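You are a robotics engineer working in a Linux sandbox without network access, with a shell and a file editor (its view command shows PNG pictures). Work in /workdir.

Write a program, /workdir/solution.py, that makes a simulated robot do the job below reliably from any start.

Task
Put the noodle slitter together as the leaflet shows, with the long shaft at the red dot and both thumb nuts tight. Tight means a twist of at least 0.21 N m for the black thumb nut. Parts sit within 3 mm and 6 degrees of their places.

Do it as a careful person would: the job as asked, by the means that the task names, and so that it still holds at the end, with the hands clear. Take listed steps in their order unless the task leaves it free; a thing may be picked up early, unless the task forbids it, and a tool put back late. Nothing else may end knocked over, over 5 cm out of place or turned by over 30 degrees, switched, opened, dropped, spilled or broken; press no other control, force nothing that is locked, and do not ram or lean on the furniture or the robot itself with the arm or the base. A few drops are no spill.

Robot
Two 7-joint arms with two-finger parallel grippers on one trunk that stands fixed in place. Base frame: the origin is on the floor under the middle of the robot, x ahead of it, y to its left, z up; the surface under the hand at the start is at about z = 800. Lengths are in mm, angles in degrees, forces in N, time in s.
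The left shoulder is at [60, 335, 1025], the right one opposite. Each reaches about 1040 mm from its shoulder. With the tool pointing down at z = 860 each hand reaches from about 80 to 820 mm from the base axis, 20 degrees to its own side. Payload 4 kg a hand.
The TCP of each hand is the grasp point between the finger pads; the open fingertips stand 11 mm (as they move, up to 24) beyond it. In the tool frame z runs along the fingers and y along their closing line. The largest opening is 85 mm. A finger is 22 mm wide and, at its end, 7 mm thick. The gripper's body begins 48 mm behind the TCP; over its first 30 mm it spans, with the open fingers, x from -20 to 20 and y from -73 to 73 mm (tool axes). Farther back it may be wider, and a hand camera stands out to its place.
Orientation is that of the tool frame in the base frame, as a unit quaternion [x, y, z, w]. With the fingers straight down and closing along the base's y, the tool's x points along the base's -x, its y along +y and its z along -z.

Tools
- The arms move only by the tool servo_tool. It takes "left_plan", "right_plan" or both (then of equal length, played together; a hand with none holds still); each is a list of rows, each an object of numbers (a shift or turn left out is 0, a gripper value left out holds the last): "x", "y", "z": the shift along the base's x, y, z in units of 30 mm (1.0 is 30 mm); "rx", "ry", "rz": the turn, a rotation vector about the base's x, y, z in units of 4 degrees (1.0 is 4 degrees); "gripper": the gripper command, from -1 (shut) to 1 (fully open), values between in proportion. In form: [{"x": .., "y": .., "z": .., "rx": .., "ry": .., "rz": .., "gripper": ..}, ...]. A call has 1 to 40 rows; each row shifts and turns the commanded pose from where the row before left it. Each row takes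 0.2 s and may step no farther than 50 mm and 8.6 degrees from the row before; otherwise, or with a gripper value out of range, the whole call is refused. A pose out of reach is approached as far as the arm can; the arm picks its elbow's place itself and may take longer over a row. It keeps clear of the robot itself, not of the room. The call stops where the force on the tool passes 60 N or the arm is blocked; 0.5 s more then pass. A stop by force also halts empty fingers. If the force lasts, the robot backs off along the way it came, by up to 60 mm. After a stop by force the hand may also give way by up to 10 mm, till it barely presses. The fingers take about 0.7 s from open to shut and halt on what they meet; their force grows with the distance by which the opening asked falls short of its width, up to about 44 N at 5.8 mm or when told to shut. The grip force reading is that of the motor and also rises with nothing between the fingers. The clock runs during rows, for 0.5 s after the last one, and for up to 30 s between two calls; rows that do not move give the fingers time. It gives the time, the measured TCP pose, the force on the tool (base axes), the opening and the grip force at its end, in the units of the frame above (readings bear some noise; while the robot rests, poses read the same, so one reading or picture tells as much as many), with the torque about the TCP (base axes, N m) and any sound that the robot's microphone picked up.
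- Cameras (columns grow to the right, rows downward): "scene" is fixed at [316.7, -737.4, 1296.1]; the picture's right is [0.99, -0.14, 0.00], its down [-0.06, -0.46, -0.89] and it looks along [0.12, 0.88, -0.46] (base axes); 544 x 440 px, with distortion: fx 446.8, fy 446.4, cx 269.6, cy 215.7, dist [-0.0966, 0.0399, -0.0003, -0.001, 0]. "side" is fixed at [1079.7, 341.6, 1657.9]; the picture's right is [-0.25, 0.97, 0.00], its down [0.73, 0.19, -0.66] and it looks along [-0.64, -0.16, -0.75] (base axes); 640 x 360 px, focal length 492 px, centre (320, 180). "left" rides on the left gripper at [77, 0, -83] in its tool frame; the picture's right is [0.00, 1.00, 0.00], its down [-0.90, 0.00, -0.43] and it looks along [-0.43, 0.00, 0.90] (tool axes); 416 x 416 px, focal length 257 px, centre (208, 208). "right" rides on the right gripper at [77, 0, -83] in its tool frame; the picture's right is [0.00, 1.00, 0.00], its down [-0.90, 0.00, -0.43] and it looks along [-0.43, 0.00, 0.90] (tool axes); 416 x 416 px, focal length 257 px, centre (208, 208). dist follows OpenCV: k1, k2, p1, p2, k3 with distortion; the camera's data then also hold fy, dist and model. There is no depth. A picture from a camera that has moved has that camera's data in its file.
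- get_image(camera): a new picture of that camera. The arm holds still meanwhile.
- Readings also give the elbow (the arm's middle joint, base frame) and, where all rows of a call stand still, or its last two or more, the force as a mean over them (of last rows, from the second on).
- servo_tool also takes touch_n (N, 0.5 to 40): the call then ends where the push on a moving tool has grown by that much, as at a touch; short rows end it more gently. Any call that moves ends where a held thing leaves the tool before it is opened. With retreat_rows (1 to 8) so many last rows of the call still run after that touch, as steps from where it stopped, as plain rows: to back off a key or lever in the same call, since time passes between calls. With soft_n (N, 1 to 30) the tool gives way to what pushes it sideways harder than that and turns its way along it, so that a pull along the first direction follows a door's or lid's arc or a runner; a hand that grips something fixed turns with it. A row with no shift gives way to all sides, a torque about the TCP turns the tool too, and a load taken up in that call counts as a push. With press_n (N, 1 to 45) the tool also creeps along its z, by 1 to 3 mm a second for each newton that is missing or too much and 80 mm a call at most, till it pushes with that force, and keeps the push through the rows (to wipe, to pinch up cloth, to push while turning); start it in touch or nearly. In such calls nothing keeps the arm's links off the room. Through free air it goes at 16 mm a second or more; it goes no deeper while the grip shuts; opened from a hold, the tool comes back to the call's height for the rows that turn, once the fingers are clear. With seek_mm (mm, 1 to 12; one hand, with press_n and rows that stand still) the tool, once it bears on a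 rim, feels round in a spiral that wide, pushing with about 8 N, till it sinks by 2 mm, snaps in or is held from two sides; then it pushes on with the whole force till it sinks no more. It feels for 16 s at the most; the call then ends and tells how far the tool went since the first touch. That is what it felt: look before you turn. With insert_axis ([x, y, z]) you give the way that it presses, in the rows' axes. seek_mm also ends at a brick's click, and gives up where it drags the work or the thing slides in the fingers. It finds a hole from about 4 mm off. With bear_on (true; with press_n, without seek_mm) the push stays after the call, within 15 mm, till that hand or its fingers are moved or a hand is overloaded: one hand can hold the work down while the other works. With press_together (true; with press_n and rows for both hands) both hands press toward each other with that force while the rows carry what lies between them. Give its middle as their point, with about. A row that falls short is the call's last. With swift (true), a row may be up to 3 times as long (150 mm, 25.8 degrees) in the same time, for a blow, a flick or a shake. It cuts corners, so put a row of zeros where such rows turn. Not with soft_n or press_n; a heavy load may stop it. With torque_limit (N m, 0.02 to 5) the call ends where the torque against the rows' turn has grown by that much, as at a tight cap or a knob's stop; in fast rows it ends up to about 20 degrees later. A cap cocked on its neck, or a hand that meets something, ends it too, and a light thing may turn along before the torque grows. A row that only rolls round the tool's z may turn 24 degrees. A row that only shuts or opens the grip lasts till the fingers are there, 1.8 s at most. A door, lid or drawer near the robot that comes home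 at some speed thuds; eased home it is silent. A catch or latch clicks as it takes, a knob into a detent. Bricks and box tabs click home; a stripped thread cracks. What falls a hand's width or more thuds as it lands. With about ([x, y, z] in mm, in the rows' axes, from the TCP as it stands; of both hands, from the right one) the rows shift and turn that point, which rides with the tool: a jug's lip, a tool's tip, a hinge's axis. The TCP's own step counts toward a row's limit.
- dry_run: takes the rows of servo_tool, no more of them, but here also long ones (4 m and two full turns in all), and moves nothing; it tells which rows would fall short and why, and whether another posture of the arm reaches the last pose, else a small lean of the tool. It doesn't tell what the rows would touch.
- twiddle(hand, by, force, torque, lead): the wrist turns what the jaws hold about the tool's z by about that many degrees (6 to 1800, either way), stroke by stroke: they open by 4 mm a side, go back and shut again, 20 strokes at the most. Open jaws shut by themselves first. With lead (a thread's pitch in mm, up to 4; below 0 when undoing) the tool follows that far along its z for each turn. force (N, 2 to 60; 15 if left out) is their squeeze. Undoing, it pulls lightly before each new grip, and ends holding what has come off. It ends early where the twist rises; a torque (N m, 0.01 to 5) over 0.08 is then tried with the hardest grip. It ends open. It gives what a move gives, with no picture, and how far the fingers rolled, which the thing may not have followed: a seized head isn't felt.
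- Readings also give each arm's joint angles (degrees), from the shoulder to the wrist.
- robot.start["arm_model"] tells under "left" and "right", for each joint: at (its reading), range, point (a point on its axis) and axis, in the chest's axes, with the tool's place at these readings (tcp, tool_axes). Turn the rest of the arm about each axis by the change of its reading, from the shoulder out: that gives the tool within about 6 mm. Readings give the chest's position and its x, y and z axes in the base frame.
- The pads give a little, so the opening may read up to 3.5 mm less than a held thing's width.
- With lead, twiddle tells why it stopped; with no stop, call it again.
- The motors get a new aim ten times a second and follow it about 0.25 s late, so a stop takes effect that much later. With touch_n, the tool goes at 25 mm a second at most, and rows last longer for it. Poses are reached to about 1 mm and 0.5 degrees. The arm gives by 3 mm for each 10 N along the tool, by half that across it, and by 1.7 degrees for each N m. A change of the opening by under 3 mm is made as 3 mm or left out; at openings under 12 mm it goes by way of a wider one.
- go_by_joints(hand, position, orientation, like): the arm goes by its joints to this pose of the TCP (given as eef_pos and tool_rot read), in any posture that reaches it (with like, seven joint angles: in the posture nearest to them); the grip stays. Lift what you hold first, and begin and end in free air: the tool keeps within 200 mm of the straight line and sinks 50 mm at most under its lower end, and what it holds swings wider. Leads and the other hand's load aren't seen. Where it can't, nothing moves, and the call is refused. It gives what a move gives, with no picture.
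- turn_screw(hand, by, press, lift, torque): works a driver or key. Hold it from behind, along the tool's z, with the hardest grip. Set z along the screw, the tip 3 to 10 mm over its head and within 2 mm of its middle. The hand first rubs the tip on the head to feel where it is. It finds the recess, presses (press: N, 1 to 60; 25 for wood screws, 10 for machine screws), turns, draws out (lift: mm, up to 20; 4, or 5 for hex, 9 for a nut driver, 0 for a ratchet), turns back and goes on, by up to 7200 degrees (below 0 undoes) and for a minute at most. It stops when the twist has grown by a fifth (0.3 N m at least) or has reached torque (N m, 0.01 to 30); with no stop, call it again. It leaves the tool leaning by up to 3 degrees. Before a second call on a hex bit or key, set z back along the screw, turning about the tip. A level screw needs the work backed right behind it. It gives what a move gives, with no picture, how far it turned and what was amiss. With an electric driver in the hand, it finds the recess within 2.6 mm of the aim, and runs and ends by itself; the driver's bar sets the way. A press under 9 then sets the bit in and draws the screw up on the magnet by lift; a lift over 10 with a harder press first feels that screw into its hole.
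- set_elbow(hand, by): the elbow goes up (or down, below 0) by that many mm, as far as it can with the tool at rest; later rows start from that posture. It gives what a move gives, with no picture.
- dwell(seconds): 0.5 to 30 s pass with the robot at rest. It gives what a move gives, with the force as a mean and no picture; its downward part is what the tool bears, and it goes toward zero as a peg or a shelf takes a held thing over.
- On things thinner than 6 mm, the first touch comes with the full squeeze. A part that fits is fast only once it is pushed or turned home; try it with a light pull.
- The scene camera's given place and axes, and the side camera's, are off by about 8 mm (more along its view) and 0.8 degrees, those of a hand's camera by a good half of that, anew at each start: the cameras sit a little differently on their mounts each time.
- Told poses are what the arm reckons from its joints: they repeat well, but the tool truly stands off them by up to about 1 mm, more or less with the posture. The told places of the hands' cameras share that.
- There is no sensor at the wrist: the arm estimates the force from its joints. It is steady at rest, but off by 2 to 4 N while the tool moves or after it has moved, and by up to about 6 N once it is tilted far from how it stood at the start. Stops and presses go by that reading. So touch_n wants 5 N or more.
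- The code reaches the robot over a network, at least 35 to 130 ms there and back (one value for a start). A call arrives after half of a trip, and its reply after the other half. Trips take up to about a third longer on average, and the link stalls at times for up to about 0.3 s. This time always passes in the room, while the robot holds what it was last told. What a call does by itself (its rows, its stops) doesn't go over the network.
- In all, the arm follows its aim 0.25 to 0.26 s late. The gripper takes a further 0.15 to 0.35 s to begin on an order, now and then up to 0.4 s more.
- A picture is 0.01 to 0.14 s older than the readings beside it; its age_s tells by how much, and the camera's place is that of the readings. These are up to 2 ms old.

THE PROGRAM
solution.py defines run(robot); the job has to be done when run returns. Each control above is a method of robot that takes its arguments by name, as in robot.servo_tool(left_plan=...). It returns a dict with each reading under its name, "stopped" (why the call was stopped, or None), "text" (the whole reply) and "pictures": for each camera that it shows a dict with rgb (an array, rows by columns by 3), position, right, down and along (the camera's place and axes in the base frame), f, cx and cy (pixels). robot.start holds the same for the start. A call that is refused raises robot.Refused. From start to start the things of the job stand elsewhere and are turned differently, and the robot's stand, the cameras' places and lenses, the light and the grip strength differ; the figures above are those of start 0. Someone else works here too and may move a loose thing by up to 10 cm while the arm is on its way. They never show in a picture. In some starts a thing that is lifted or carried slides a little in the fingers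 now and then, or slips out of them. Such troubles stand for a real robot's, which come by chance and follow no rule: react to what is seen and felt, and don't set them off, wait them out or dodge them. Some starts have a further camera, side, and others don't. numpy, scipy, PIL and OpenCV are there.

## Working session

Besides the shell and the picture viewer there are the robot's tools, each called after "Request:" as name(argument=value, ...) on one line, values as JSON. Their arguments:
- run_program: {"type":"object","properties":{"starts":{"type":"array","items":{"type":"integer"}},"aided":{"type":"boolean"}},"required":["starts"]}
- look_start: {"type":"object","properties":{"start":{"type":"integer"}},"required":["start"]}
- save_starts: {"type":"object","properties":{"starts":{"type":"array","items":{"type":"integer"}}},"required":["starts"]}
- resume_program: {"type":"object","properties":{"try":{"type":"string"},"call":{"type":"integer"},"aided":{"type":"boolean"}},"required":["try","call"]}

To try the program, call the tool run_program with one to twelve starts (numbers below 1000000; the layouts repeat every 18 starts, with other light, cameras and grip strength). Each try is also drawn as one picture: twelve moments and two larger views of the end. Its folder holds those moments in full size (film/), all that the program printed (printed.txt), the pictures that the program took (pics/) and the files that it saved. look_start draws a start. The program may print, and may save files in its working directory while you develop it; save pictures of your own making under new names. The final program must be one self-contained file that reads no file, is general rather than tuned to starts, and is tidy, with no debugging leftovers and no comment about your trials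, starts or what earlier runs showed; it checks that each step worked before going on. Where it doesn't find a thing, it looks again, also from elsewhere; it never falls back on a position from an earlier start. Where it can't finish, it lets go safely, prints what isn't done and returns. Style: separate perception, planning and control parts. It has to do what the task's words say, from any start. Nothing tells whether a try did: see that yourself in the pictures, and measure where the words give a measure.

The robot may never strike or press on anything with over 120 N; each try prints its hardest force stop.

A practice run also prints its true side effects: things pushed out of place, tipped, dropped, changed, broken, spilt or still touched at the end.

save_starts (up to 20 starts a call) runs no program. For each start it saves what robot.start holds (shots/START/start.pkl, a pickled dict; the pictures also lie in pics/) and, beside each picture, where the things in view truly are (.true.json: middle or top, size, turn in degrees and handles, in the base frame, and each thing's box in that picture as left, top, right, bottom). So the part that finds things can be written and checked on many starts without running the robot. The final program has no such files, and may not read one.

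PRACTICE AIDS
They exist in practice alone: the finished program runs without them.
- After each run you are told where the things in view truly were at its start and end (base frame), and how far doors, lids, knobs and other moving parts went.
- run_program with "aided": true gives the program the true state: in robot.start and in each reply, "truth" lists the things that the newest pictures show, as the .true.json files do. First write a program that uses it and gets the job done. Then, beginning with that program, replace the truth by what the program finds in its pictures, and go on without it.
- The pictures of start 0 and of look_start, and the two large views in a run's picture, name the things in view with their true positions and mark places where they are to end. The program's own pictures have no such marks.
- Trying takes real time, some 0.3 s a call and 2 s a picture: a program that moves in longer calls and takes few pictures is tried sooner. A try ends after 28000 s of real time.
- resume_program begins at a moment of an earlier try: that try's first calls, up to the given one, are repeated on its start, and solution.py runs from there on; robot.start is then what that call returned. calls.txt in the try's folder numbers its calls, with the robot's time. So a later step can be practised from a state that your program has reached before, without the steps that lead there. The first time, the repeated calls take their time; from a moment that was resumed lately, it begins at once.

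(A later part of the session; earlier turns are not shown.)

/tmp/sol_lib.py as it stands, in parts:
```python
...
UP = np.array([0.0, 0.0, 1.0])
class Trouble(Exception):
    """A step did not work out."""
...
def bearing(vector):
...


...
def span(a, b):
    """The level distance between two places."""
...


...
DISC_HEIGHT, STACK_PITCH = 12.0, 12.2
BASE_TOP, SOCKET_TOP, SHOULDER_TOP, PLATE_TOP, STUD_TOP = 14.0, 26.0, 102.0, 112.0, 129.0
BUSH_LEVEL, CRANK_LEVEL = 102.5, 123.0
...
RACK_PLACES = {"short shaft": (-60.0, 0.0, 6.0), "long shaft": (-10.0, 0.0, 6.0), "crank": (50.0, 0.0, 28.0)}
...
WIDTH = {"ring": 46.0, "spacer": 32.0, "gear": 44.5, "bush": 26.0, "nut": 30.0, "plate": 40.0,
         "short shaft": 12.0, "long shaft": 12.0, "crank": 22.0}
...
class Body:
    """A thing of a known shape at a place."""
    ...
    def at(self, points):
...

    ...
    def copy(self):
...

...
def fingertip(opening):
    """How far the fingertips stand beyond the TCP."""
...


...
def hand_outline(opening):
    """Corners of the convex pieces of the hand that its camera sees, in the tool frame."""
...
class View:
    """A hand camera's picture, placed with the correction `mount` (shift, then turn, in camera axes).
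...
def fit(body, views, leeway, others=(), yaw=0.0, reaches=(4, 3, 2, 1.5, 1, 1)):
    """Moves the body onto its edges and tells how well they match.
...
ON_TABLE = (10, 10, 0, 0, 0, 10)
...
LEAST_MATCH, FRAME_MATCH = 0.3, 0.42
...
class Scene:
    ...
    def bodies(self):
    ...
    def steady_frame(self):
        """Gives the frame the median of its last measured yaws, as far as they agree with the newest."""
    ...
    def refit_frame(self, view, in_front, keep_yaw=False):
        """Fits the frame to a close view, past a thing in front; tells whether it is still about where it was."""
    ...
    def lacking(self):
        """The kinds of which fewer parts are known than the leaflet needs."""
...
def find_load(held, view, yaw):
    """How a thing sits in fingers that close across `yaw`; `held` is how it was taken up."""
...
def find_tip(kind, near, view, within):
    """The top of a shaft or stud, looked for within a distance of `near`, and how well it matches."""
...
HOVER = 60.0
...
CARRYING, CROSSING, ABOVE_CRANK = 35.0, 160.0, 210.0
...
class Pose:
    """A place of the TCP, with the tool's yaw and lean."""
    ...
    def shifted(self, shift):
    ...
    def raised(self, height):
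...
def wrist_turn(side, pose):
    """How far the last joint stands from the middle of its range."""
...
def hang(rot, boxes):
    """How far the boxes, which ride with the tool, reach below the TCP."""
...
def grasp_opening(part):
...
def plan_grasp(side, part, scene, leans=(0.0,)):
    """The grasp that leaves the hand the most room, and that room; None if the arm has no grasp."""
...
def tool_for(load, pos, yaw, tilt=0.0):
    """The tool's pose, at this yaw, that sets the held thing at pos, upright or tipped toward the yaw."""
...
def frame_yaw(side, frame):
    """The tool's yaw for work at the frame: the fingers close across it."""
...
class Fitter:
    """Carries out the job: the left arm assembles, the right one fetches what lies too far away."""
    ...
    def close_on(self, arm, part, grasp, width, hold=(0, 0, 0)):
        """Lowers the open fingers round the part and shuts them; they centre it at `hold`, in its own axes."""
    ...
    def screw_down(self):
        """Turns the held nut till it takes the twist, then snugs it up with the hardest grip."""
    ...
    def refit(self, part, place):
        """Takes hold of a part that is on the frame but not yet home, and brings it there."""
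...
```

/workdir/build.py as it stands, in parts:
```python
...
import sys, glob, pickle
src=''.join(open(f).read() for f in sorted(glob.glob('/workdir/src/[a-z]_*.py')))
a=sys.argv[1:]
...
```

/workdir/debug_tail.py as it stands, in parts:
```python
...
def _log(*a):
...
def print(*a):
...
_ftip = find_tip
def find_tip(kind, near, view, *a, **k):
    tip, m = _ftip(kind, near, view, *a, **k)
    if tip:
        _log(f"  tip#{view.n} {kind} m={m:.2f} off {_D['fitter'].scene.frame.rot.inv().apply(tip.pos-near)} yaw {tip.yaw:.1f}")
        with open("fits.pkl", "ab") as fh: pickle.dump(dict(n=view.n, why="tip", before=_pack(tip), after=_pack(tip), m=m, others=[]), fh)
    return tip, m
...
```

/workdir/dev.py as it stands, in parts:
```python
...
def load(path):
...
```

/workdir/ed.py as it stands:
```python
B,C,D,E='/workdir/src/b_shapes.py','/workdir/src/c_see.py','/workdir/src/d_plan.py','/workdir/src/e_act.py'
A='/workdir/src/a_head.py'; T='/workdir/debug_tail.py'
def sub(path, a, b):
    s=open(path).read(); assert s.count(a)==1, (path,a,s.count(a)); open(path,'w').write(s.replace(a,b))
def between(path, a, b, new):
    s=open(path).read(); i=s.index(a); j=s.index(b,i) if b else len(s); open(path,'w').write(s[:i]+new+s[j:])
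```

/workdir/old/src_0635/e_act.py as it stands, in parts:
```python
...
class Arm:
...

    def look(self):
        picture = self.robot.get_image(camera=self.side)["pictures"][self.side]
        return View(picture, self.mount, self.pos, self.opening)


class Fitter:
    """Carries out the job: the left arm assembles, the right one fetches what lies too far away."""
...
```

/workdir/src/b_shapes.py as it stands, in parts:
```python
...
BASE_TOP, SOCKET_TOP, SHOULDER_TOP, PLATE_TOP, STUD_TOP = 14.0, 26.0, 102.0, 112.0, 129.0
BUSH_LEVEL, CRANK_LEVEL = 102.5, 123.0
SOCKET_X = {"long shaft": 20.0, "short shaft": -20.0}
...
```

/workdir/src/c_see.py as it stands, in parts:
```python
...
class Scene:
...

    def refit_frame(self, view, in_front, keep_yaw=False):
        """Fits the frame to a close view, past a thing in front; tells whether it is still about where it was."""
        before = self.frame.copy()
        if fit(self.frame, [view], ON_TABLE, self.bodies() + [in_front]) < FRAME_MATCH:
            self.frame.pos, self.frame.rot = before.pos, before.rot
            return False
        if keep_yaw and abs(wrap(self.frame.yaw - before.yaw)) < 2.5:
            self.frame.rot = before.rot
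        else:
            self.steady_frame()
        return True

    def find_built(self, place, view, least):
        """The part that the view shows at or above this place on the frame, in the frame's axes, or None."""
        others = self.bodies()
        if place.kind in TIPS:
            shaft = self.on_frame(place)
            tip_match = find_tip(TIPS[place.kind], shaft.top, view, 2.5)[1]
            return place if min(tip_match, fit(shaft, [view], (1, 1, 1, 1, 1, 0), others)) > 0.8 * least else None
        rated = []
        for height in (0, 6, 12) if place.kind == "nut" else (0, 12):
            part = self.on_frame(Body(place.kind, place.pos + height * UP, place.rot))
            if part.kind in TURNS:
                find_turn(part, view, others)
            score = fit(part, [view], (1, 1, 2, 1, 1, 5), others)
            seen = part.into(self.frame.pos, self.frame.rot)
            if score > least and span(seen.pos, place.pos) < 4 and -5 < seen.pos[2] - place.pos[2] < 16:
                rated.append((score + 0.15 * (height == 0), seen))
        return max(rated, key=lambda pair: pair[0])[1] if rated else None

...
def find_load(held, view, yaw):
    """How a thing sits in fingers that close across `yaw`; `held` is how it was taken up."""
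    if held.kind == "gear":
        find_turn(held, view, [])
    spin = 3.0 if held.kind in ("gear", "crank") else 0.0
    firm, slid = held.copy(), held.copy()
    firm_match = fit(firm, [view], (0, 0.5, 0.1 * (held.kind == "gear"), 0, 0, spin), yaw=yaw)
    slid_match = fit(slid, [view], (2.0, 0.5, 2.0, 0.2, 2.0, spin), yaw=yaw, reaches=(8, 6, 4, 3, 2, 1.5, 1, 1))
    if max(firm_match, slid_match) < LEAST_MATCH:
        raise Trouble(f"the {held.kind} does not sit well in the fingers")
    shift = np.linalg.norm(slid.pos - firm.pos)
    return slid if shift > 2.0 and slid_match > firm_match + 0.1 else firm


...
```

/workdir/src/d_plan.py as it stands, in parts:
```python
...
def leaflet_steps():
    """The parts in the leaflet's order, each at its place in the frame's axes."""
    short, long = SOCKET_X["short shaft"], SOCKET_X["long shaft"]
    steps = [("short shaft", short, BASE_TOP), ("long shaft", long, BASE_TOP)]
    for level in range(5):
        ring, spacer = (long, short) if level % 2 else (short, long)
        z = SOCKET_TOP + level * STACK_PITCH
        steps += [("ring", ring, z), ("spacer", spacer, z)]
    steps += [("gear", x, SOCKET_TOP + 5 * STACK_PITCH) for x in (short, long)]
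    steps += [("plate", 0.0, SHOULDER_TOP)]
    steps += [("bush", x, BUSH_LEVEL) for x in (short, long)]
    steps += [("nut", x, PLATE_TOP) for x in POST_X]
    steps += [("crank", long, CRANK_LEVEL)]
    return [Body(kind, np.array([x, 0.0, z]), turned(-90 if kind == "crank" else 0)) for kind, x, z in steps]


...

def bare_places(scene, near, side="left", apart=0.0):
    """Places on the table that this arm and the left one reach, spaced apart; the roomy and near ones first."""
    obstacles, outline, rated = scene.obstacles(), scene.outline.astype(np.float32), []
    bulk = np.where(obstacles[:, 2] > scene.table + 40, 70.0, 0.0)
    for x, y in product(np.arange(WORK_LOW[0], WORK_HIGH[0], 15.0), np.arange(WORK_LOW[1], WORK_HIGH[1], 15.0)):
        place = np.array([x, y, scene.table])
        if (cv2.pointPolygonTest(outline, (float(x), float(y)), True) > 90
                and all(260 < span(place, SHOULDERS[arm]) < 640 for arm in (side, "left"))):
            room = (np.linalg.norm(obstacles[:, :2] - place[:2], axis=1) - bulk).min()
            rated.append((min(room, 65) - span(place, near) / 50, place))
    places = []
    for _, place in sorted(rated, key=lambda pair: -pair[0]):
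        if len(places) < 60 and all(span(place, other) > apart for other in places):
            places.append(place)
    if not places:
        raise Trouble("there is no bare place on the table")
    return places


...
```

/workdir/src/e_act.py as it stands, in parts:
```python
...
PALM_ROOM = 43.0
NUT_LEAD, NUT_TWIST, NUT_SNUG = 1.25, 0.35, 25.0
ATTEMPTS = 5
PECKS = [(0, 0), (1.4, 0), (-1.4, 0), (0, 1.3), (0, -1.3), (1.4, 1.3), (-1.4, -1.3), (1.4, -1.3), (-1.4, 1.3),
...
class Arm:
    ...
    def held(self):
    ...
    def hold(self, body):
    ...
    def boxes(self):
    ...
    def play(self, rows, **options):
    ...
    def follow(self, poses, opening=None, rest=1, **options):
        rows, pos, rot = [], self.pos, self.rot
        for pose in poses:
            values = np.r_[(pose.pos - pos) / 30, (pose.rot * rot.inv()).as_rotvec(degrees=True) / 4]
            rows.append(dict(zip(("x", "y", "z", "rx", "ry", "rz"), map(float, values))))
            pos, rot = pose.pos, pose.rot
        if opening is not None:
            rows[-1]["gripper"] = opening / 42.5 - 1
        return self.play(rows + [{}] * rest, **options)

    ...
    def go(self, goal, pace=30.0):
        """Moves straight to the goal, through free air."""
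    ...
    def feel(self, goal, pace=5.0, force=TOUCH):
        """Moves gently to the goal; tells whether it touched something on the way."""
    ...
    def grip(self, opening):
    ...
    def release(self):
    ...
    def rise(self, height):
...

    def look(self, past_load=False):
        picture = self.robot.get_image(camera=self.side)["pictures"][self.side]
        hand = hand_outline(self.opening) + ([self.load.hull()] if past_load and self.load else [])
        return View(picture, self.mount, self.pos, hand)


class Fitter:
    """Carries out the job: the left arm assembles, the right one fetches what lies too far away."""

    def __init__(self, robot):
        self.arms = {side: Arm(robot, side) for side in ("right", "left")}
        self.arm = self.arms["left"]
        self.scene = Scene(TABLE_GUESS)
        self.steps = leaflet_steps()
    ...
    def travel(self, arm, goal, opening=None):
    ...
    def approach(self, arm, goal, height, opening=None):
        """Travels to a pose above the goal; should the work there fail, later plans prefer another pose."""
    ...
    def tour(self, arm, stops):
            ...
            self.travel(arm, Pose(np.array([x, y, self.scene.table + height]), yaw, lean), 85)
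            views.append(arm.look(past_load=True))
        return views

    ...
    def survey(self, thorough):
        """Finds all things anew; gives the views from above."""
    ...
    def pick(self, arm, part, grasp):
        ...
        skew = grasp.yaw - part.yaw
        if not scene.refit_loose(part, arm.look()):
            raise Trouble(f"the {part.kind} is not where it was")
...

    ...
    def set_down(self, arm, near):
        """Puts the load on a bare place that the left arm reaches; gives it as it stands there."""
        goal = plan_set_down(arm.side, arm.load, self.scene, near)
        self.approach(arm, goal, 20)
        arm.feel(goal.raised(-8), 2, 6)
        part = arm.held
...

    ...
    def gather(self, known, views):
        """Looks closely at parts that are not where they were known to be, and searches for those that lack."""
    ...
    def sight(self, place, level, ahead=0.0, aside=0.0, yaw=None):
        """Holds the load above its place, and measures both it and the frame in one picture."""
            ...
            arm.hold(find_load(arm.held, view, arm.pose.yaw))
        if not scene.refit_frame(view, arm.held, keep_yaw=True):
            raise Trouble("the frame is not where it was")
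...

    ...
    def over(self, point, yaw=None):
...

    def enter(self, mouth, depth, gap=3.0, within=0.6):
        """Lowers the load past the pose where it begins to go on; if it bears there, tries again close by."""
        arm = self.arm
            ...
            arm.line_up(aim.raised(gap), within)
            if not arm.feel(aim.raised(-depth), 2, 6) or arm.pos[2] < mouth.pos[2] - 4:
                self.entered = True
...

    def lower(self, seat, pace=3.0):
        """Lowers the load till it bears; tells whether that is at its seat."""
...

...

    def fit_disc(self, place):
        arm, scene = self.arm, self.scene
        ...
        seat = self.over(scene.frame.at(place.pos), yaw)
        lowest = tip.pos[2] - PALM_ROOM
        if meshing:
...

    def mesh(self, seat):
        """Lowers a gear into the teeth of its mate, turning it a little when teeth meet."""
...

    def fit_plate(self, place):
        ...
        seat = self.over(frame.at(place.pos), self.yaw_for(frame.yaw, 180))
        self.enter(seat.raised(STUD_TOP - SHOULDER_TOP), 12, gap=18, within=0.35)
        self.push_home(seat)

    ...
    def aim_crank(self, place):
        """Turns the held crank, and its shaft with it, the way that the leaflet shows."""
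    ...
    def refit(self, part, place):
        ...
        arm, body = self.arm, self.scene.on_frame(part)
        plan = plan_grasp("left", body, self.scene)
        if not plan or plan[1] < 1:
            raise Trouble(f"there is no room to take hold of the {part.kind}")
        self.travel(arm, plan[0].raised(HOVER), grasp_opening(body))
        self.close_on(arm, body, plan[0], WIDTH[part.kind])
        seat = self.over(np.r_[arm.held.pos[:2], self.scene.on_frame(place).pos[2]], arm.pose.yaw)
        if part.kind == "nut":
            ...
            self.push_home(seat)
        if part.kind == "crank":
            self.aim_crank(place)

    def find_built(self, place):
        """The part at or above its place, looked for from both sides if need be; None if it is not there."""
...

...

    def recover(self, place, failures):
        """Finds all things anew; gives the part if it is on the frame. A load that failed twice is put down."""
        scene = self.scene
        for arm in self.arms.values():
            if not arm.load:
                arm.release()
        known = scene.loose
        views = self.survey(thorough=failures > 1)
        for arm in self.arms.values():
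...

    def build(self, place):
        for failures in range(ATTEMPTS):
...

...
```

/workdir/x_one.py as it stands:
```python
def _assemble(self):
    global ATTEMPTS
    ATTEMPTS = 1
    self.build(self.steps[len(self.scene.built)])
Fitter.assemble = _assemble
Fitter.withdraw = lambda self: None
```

```bash
cd /workdir && cat > /tmp/e1.py <<'EOF'
import sys; sys.path.insert(0,'/workdir')
from ed import *
# perception
between(C,'    def refit_frame(','    def find_built(','''    def refit_frame(self, view, in_front):
        """Fits the frame to a close view, past a thing in front; tells whether it is still about where it was."""
        before = self.frame.copy()
        if fit(self.frame, [view], ON_TABLE, self.bodies() + [in_front]) < FRAME_MATCH:
            self.frame = before
            return False
        self.steady_frame()
        return True

    def trim_frame(self, view, in_front):
        """Like refit_frame, for a view that shows too little of the frame to tell its yaw."""
        others = self.bodies() + [in_front]
        return fit(self.frame, [view], (1, 1, 0, 0, 0, 0), others, reaches=(1.5, 1.5, 1, 1)) > LEAST_MATCH

''')
between(C,'''    slid_match = fit(slid''','''def find_tip(''','''    slid_match = fit(slid, [view], (0.3, 0.5, 2.0, 0.2, 2.0, spin), yaw=yaw, reaches=(8, 6, 4, 3, 2, 1.5, 1, 1))
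    if max(firm_match, slid_match) < LEAST_MATCH:
        raise Trouble(f"the {held.kind} does not sit well in the fingers")
    sagged = slid.pos[2] < firm.pos[2] - 1.8 or slid.tilt > firm.tilt + 5
    return slid if sagged and slid_match > firm_match + 0.1 else firm


''')
sub(B,"BUSH_LEVEL, CRANK_LEVEL = 102.5, 123.0","BUSH_LEVEL, CRANK_LEVEL = 102.5, 122.0")
# planning
between(D,'''    for level in range(5):''','''    steps += [("gear"''','''    for level in range(5):
        on_long, on_short = ("ring", "spacer") if level % 2 else ("spacer", "ring")
        z = SOCKET_TOP + level * STACK_PITCH
        steps += [(on_long, long, z), (on_short, short, z)]
''')
sub(D,'''def bare_places(''','''def yaw_within_reach(side, pos, wanted):
    """The yaw nearest to the wanted one that leaves the last joint some way to go."""
    return wanted - wrist_turn(side, Pose(pos, wanted)) + float(np.clip(wrist_turn(side, Pose(pos, wanted)), -110, 110))


def bare_places(''')
# control
between(E,'''        rows, pos, rot = [], self.pos, self.rot''','''        if opening is not None:''','''        rows, pos, rot = [], self.pos, self.rot
        for pose in poses:
            shift, turn = pose.pos - pos, (pose.rot * rot.inv()).as_rotvec(degrees=True)
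            count = 1 + int(max(np.linalg.norm(shift) / 49, np.linalg.norm(turn) / 8.4))
            values = np.r_[shift / 30, turn / 4] / count
            rows += [dict(zip(("x", "y", "z", "rx", "ry", "rz"), map(float, values))) for _ in range(count)]
            pos, rot = pose.pos, pose.rot
''')
between(E,'''    def look(self, past_load''','''class Fitter''','''    def look(self):
        picture = self.robot.get_image(camera=self.side)["pictures"][self.side]
        return View(picture, self.mount, self.pos, hand_outline(self.opening))


''')
sub(E,"arm.look(past_load=True)","arm.look()")
sub(E,"ATTEMPTS = 5","ATTEMPTS = 7")
sub(E,'''        self.approach(arm, goal, 20)
        arm.feel(goal.raised(-8), 2, 6)''','''        self.approach(arm, goal, 45 if arm.load.kind in RACK_PLACES else 20)
        arm.feel(goal.raised(-8), 2, 6)''')
sub(E,"if not scene.refit_frame(view, arm.held, keep_yaw=True):","if not scene.trim_frame(view, arm.held):")
sub(E,'''    def enter(self, mouth, depth, gap=3.0, within=0.6):
        """Lowers the load past the pose where it begins to go on; if it bears there, tries again close by."""''',
'''    def enter(self, mouth, depth, gap=3.0, within=0.6, least=4.0):
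        """Lowers the load past the pose where it begins to go on; if it bears less deep than `least`, tries close by."""''')
sub(E,"arm.pos[2] < mouth.pos[2] - 4:","arm.pos[2] < mouth.pos[2] - least:")
sub(E,"12, gap=18, within=0.35)","12, gap=18, within=0.35, least=8)")
between(E,'''    def lower(self, seat''','''    def fit_disc(''','''    def lower(self, seat, pace=3.0, beyond=6.0):
        """Lowers the load till it bears; tells whether that is at its seat."""
        self.arm.feel(seat.raised(-beyond), pace)
        return self.arm.pos[2] < seat.pos[2] + 2.5

    def push_home(self, seat, pace=3.0, beyond=6.0):
        """Lowers the load to its seat, feeling round for the way if it catches."""
        arm = self.arm
        if not (self.lower(seat, pace, beyond) or self.lower(seat, pace, beyond)):
            arm.play([{}] * 3, press_n=10, seek_mm=2)
            if not self.lower(seat, pace, beyond) and arm.pos[2] > seat.pos[2] + 4:
                raise Trouble(f"the {arm.load.kind} stands {arm.pos[2] - seat.pos[2]:.0f} mm too high")

    def fit_shaft(self, place):
        arm, scene = self.arm, self.scene
        spot = bare_places(scene, scene.frame.pos)[0]
        yaw = yaw_within_reach("left", spot, bearing(spot - scene.frame.pos))
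        self.travel(arm, tool_for(arm.load, spot + 60 * UP, yaw))
        arm.hold(find_load(arm.held, arm.look(), arm.pose.yaw))
        self.sight(place, SOCKET_TOP + 45)
        self.feel_foot(scene.frame.at(place.pos + [0, 30, 0]))
        seat = self.over(scene.frame.at(place.pos))
        self.enter(seat.raised(SOCKET_TOP - BASE_TOP), 7)
        self.push_home(seat)

    def feel_foot(self, floor):
        """Learns how far the held shaft stands out of the fingers, by a touch on a level face."""
        arm = self.arm
        arm.go(self.over(floor + 45 * UP))
        if not arm.feel(self.over(floor - 25 * UP), 3, 6):
            raise Trouble(f"the {arm.load.kind} did not reach the frame")
        arm.hold(Body(arm.load.kind, np.r_[arm.held.pos[:2], floor[2]], arm.held.rot))
        arm.rise(25)

''')
between(E,'''        lowest = tip.pos[2] - PALM_ROOM''','''    def mesh(''','''        spare = seat.pos[2] - (tip.pos[2] - PALM_ROOM)
        if meshing:
            self.mesh(seat)
        else:
            self.push_home(seat.raised(max(-spare, 0)), 5, beyond=np.clip(spare, 0, 6))

''')
between(E,'''        plan = plan_grasp("left", body, self.scene)''','''        self.travel(arm, plan[0].raised(HOVER), grasp_opening(body))''','''        plan = plan_grasp("left", body, self.scene)
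        if not plan or plan[1] < 1:
            if part.kind not in ("ring", "spacer"):
                raise Trouble(f"there is no room to take hold of the {part.kind}")
            return self.spread_shafts()
''')
sub(E,'''        if part.kind == "crank":
            self.aim_crank(place)

''','''        return self.aim_crank(place) if part.kind == "crank" else None

    def spread_shafts(self):
        """Leans both shafts outward, so that a part that has caught on its neighbour's rim drops."""
        arm, frame = self.arm, self.scene.frame
        for shaft in self.scene.built[:2]:
            grasp = Pose(frame.at(shaft.top) + (fingertip(12) - 12) * UP, frame_yaw("left", frame))
            outward = frame.rot.apply([np.sign(shaft.pos[0]), 0, 0])
            self.travel(arm, grasp.raised(40), 30)
            arm.feel(grasp)
            arm.grip(0)
            arm.feel(grasp.shifted(6 * outward), 1, 6)
            arm.release()

''')
between(E,'''    def recover(self''','''    def build(self''','''    def draw_off(self, arm):
        """Lifts the load gently off the frame; lets go of it if it is stuck there."""
        height = self.scene.table + CROSSING + hang(arm.rot, arm.boxes()) - arm.pos[2]
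        on_frame = arm.load and height > 5 and span(arm.pos, self.scene.frame.pos) < 110
        if not arm.load or (on_frame and arm.feel(arm.pose.raised(height), force=10)):
            arm.release()

    def recover(self, place, failures):
        """Readies the next try, by turns with the load in hand and afresh; gives the part if it is on the frame."""
        scene = self.scene
        for arm in self.arms.values():
            self.draw_off(arm)
            if arm.load and (failures % 2 == 0 or arm is not self.arm):
                self.set_down(arm, arm.pos)
        if self.arm.load:
            return None
        known = scene.loose
        views = self.survey(thorough=failures > 1)
        part = self.find_built(place) if place.kind in scene.lacking() else None
        if not part:
            self.gather(known, views)
        return part

''')
sub(E,'''        for arm in self.arms.values():
            if arm.load:
                self.set_down(arm, arm.pos)
            arm.release()
''','''        for arm in self.arms.values():
            self.draw_off(arm)
            if arm.load:
                self.set_down(arm, arm.pos)
''')
EOF
python3 /tmp/e1.py && python3 build.py dev && grep -n "def refit" -A24 src/e_act.py
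```

```text
518:    def refit(self, part, place):
519-        """Takes hold of a part that is on the frame but not yet home, and brings it there."""
520-        arm, body = self.arm, self.scene.on_frame(part)
521-        plan = plan_grasp("left", body, self.scene)
522-        if not plan or plan[1] < 1:
523-            if part.kind not in ("ring", "spacer"):
524-                raise Trouble(f"there is no room to take hold of the {part.kind}")
525-            return self.spread_shafts()
526-        self.travel(arm, plan[0].raised(HOVER), grasp_opening(body))
527-        self.close_on(arm, body, plan[0], WIDTH[part.kind])
528-        seat = self.over(np.r_[arm.held.pos[:2], self.scene.on_frame(place).pos[2]], arm.pose.yaw)
529-        if part.kind == "nut":
530-            self.screw_down()
531-        elif part.kind == "gear":
532-            self.mesh(seat)
533-        else:
534-            self.push_home(seat)
535-        return self.aim_crank(place) if part.kind == "crank" else None
536-
537-    def spread_shafts(self):
538-        """Leans both shafts outward, so that a part that has caught on its neighbour's rim drops."""
539-        arm, frame = self.arm, self.scene.frame
540-        for shaft in self.scene.built[:2]:
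541-            grasp = Pose(frame.at(shaft.top) + (fingertip(12) - 12) * UP, frame_yaw("left", frame))
542-            outward = frame.rot.apply([np.sign(shaft.pos[0]), 0, 0])
```

```bash
cd /workdir && cat > /tmp/e1.py <<'EOF'
import sys; sys.path.insert(0,'/workdir')
from ed import *
between(E,'''    def refit(self, part, place):''','''    def spread_shafts(''','''    def refit(self, part, place):
        """Brings a part home that is on the frame but not yet at its seat."""
        body = self.scene.on_frame(part)
        plan = plan_grasp("left", body, self.scene)
        if plan and plan[1] > 1:
            self.approach(self.arm, plan[0], HOVER, grasp_opening(body))
            self.close_on(self.arm, body, plan[0], WIDTH[part.kind])
            self.reseat(place)
        elif part.kind in ("ring", "spacer"):
            self.spread_shafts()
        else:
            raise Trouble(f"there is no room to take hold of the {part.kind}")

    def reseat(self, place):
        arm = self.arm
        seat = self.over(np.r_[arm.held.pos[:2], self.scene.on_frame(place).pos[2]], arm.pose.yaw)
        if place.kind == "nut":
            self.screw_down()
        elif place.kind == "gear":
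            self.mesh(seat)
        else:
            self.push_home(seat)
        if place.kind == "crank":
            self.aim_crank(place)

''')
sub(C,'''        for height in (0, 6, 12) if place.kind == "nut" else (0, 12):''','''        heights = {"nut": (0, 6, 12), "plate": (0, 9, 18, 27)}.get(place.kind, (0, 12))
        for height in heights:''')
sub(C,"place.pos[2] < 16:","place.pos[2] < heights[-1] + 4:")
open('/workdir/x_old.py','w').write('''_ls = leaflet_steps
def leaflet_steps():
    s = _ls(); s[6], s[7] = s[7], s[6]
    return s
def _assemble(self):
    place = self.steps[len(self.scene.built)]
    part = self.find_built(place); _log("found", part)
    self.refit(part, place); self.arm.release(); self.arm.rise(40)
    print(self.find_built(place))
    self.scene.built.append(place)
    for k in range(4): self.build(self.steps[len(self.scene.built)])
Fitter.assemble = _assemble
''')
EOF
python3 /tmp/e1.py; grep "== call" runs/019_start50/log.txt | tail -6 | head -3; python3 build.py dev 019_start50 178 x_old.py
```

```text
== call 146 t=306.1 step 6 build ring
== call 162 t=331.4 step 7 build spacer
== call 178 t=357.0 step 7 recover spacer
```

Request:
resume_program(try="019_start50", call=178, aided=true)

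```text
start 50: the program ran to its end; ended at 537 s after 102 calls; force stops 0; side effects: none; picture: runs/021_start50/film.png
truly, at the start (base frame, mm): slitter frame middle [462.0, 216.0, 865.0], turned -10.0 degrees; short shaft middle [600.0, 500.0, 861.0], turned -111.0 degrees; long shaft middle [582.0, 453.0, 871.0], turned -111.0 degrees; steel slitting ring middle [430.0, 544.0, 806.0], turned -165.0 degrees; blue spacer middle [292.0, -13.0, 806.0], turned -119.0 degrees; steel slitting ring middle [318.0, 375.0, 806.0], turned 90.0 degrees; blue spacer middle [485.0, 28.0, 806.0], turned 48.0 degrees; steel slitting ring middle [455.0, 368.0, 806.0], turned 170.0 degrees; blue spacer middle [358.0, -232.0, 806.0], turned 156.0 degrees; steel slitting ring middle [584.0, 84.0, 806.0], turned -62.0 degrees; blue spacer middle [613.0, 152.0, 806.0], turned 69.0 degrees; steel slitting ring middle [320.0, 638.0, 806.0], turned 157.0 degrees; blue spacer middle [644.0, -144.0, 806.0], turned -34.0 degrees; red gear middle [372.0, 63.0, 806.0], turned -111.0 degrees; red gear middle [253.0, -93.0, 806.0], turned 118.0 degrees; bearing plate middle [535.0, -173.0, 805.0], turned 85.0 degrees
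truly, at the end (base frame, mm): slitter frame middle [462.0, 216.0, 865.0], turned -10.0 degrees; short shaft middle [443.0, 219.0, 869.0], turned -164.0 degrees; long shaft middle [482.0, 212.0, 879.0], turned -131.0 degrees; steel slitting ring middle [483.0, 212.0, 869.0], turned 156.0 degrees; blue spacer middle [483.0, 212.0, 857.0], turned -68.0 degrees; steel slitting ring middle [442.0, 219.0, 856.0], turned 80.0 degrees; blue spacer middle [442.0, 219.0, 844.0], turned 65.0 degrees; steel slitting ring middle [442.0, 219.0, 832.0], turned 6.0 degrees; blue spacer middle [442.0, 219.0, 869.0], turned -153.0 degrees; steel slitting ring middle [483.0, 212.0, 844.0], turned -41.0 degrees; blue spacer middle [483.0, 212.0, 832.0], turned 160.0 degrees; steel slitting ring middle [443.0, 220.0, 881.0], turned 103.0 degrees; blue spacer middle [482.0, 212.0, 881.0], turned 16.0 degrees; red gear middle [372.0, 63.0, 806.0], turned -111.0 degrees; red gear middle [253.0, -93.0, 806.0], turned 118.0 degrees; bearing plate middle [535.0, -173.0, 805.0], turned 85.0 degrees
#194 Body(kind='spacer', pos=array([22.17, -0.34, 50.81]), rot=Rotation.from_matrix(array([[ 1.,  0.,  0.],
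       
#280 Not fitted: gear, gear, plate, bush, bush, nut, nut, crank
END calls 280 t 536.8 pecks [] untwists None
```

```bash
cd /workdir && sed -i 's/ATTEMPTS = 1/ATTEMPTS = 4/' x_one.py && python3 build.py dev 019_start49 209 x_one.py
```

```text
(no output)
```

Request:
resume_program(try="019_start49", call=209, aided=true)

```text
start 49: the program ran to its end; ended at 677 s after 28 calls; force stops 0; side effects: none; picture: runs/022_start49/film.png
truly, at the start (base frame, mm): slitter frame middle [441.0, 219.0, 865.0], turned -98.0 degrees; short shaft middle [644.0, 524.0, 861.0], turned -88.0 degrees; long shaft middle [646.0, 474.0, 871.0], turned -88.0 degrees; steel slitting ring middle [389.0, 564.0, 806.0], turned -146.0 degrees; blue spacer middle [553.0, -198.0, 806.0], turned -109.0 degrees; steel slitting ring middle [551.0, 336.0, 806.0], turned -162.0 degrees; blue spacer middle [335.0, -214.0, 806.0], turned 83.0 degrees; steel slitting ring middle [590.0, 630.0, 806.0], turned 169.0 degrees; blue spacer middle [536.0, -273.0, 806.0], turned -24.0 degrees; steel slitting ring middle [485.0, 610.0, 806.0], turned 127.0 degrees; blue spacer middle [300.0, 12.0, 806.0], turned 126.0 degrees; steel slitting ring middle [302.0, 543.0, 806.0], turned -61.0 degrees; blue spacer middle [310.0, 95.0, 806.0], turned -179.0 degrees; red gear middle [375.0, -86.0, 806.0], turned -25.0 degrees; red gear middle [406.0, 45.0, 806.0], turned 107.0 degrees; bearing plate middle [630.0, -77.0, 805.0], turned 82.0 degrees
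truly, at the end (base frame, mm): slitter frame middle [441.0, 219.0, 865.0], turned -98.0 degrees; short shaft middle [444.0, 239.0, 869.0], turned -65.0 degrees; long shaft middle [438.0, 200.0, 879.0], turned 160.0 degrees; steel slitting ring middle [389.0, 564.0, 806.0], turned -146.0 degrees; blue spacer middle [553.0, -198.0, 806.0], turned -109.0 degrees; steel slitting ring middle [551.0, 336.0, 806.0], turned -162.0 degrees; blue spacer middle [335.0, -214.0, 806.0], turned 83.0 degrees; steel slitting ring middle [590.0, 630.0, 806.0], turned 169.0 degrees; blue spacer middle [536.0, -273.0, 806.0], turned -24.0 degrees; steel slitting ring middle [485.0, 610.0, 806.0], turned 127.0 degrees; blue spacer middle [300.0, 12.0, 806.0], turned 126.0 degrees; steel slitting ring middle [302.0, 543.0, 806.0], turned -61.0 degrees; blue spacer middle [310.0, 95.0, 806.0], turned -179.0 degrees; red gear middle [375.0, -86.0, 806.0], turned -25.0 degrees; red gear middle [406.0, 45.0, 806.0], turned 107.0 degrees; bearing plate middle [630.0, -77.0, 805.0], turned 82.0 degrees
#237 Not fitted: spacer, ring, ring, spacer, spacer, ring, ring, spacer, spacer, ring, gear, gear, plate, bush, bus
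END calls 237 t 676.9 pecks [1] untwists None
```

```bash
cd /workdir && cut -c1-200 runs/022_start49/log.txt | head -50; cat t18.py
```

```text
== call 209 t=None step 1 build long shaft
  fit#211 refit_loose rack m=0.42 pos [644.88 464.58 799.65] d [-0.21 -0.23  0.  ] yaw -87.7 (+0.0) tilt 0.0
  fit#211 refit_loose long shaft m=0.64 pos [643.89 474.16 805.89] d [-0.34 -0.5   0.08] yaw -87.7 (-0.0) tilt 0.0
  #213 servo_tool {'touch_n': 8.0} pos [644.1, 474.3, 897.6] F [0.9, 0.4, 1.4] Tz 0.11 w 29.4 stop=  
  #214 grip 0 -> 11.5 pos [643.9 474.1 898. ]
  fit#217 find_load long shaft m=0.45 pos [569.11  95.05 860.19] d [-0.2   0.02  0.  ] yaw -17.6 (+0.0) tilt 0.2
  fit#217 find_load long shaft m=0.53 pos [569.09  96.31 859.14] d [-0.23  1.29 -1.05] yaw -17.6 (+0.0) tilt 0.5
  fit#220 trim_frame frame m=0.69 pos [440.66 219.12 799.65] d [-0.02 -0.24  0.  ] yaw -98.3 (+0.0) tilt 0.0
  #222 servo_tool {'touch_n': 6} pos [467.7, 195.0, 908.6] F [-0.6, 1.9, 1.4] Tz 0.17 w 11.5 stop=row 17 (left hand): TOUCH  
  #226 line_up in 1: err [-0.57  0.03 -0.7 ] yaw 0.04 lean -0.1
  #227 servo_tool {'touch_n': 6} pos [437.3, 199.3, 920.7] F [-0.4, 0.9, 1.4] Tz 0.14 w 11.5 stop=row 5 (left hand): TOUCH  
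  #230 line_up in 1: err [ 0.43 -0.26  0.2 ] yaw 0.04 lean -0.1
  #231 servo_tool {'touch_n': 6} pos [437.7, 200.7, 913.5] F [1.4, -0.6, -0.2] Tz 0.08 w 11.5 stop=  
  #232 servo_tool {'touch_n': 8.0} pos [437.9, 199.8, 908.5] F [1.1, 0.5, 0.8] Tz -0.02 w 11.5 stop=row 4 (left hand): TOUCH  
  release long shaft at [19.56  0.55 13.8 ]
  #234 grip 28 -> 27.9 pos [437.3 200.  908.4]
  fit#237 refit_frame frame m=0.67 pos [440.69 219.39 799.65] d [0.03 0.28 0.  ] yaw -98.3 (+0.0) tilt 0.0 TRUE [441.0, 219.0, 865.0] foot 800.0 yaw -98.0 tilt 0
  tip#237 square tip m=0.61 off [-0.67  0.    0.  ] yaw -18.2
  fit#237 find_built long shaft m=0.66 pos [437.72 201.19 814.17] d [-0.07  1.59  0.53] yaw -98.3 (-0.0) tilt 0.5 TRUE [438.0, 200.0, 879.0] foot 814.0 yaw 160.0 tilt 0
>> Not fitted: spacer, ring, ring, spacer, spacer, ring, ring, spacer, spacer, ring, gear, gear, plate, bush, bush, nut, nut, crank
END calls 237 t 676.9 seeks [1]
from dev import *
import re
S=lib(); ims=[]
for run in ('018_start41','018_start40','018_start42'):
    L=looks(run); rows=[]
    for l in open(f'runs/{run}/log.txt'):
        m=re.match(r'STRAY short shaft (\d+) (\[.*?\]) views (\[.*?\]) (\S+) \[(.*?)\] tilt 0 ',l)
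        if m: rows.append(m)
    m=rows[1]; mid=np.array(m[5].split(),float)
    for n in eval(m[3]):
        v=mkview(S,L[n]); tip,s=S.find_tip('round tip',mid+54.5*S.UP,v,3); print(run,n,round(s,2),round(np.linalg.norm(v.eye-mid-54.5*S.UP)))
        v.rgb=raw(L[n])[...,::-1].astype(np.float32); ims.append(overlay(S,v,[],s=6,crop=(mid+54.5*S.UP,120)))
cv2.imwrite('v/a.png',mont(ims,4))
```

```bash
cd /workdir; ls; wc -l src/*.py; cat build.py; cat ed.py
```

```text
build.py
debug_tail.py
dev.py
dims.py
e1.py
e2.py
e3.py
e4.py
e5.py
ed.py
geo1.py
lib0.py
mont.py
old
pics
runs
shots
show.py
solution.py
src
start0
t1.py
t10.py
t11.py
t12.py
t13.py
t14.py
t15.py
t16.py
t17.py
t18.py
t19.py
t2.py
t20.py
t21.py
t22.py
t3.py
t4.py
t5.py
t6.py
t7.py
t8.py
t9.py
v
x_b.py
x_close.py
x_drop.py
x_drop2.py
x_old.py
x_one.py
x_torque.py
    44 src/a_head.py
    53 src/arm0.py
   264 src/b_shapes.py
   785 src/c_see.py
   339 src/d_plan.py
   641 src/e_act.py
  2126 total
#!/usr/bin/env python3
"""build.py final | build.py dev [run_folder call] [extra.py]"""
import sys, glob, pickle
src=''.join(open(f).read() for f in sorted(glob.glob('/workdir/src/[a-z]_*.py')))
a=sys.argv[1:]
if a[0]=='dev':
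    extra=''.join(open(x).read() for x in a if x.endswith('.py')); a=[x for x in a if not x.endswith('.py')]
    res=None
    if len(a)>1:
        fh=open(f'/workdir/runs/{a[1]}/states.pkl','rb')
        while True:
            try: n,st=pickle.load(fh)
            except EOFError: break
            if n==int(a[2]): res=(n,st)
        assert res
        import os, zlib, numpy as np
        f=f'/workdir/runs/{a[1]}/background.npy'
        res+=(zlib.compress(pickle.dumps((np.load(f)*50).clip(0,255).astype(np.uint8),2)) if os.path.exists(f) else None,)
    src+='\n'+extra+f'\n_RESUME = {res!r}\n'.replace('np.float64','float')+open('/workdir/debug_tail.py').read()
compile(src,'solution.py','exec')
open('/workdir/solution.py','w').write(src)
B,C,D,E='/workdir/src/b_shapes.py','/workdir/src/c_see.py','/workdir/src/d_plan.py','/workdir/src/e_act.py'
A='/workdir/src/a_head.py'; T='/workdir/debug_tail.py'
def sub(path, a, b):
    s=open(path).read(); assert s.count(a)==1, (path,a,s.count(a)); open(path,'w').write(s.replace(a,b))
def between(path, a, b, new):
    s=open(path).read(); i=s.index(a); j=s.index(b,i) if b else len(s); open(path,'w').write(s[:i]+new+s[j:])
```

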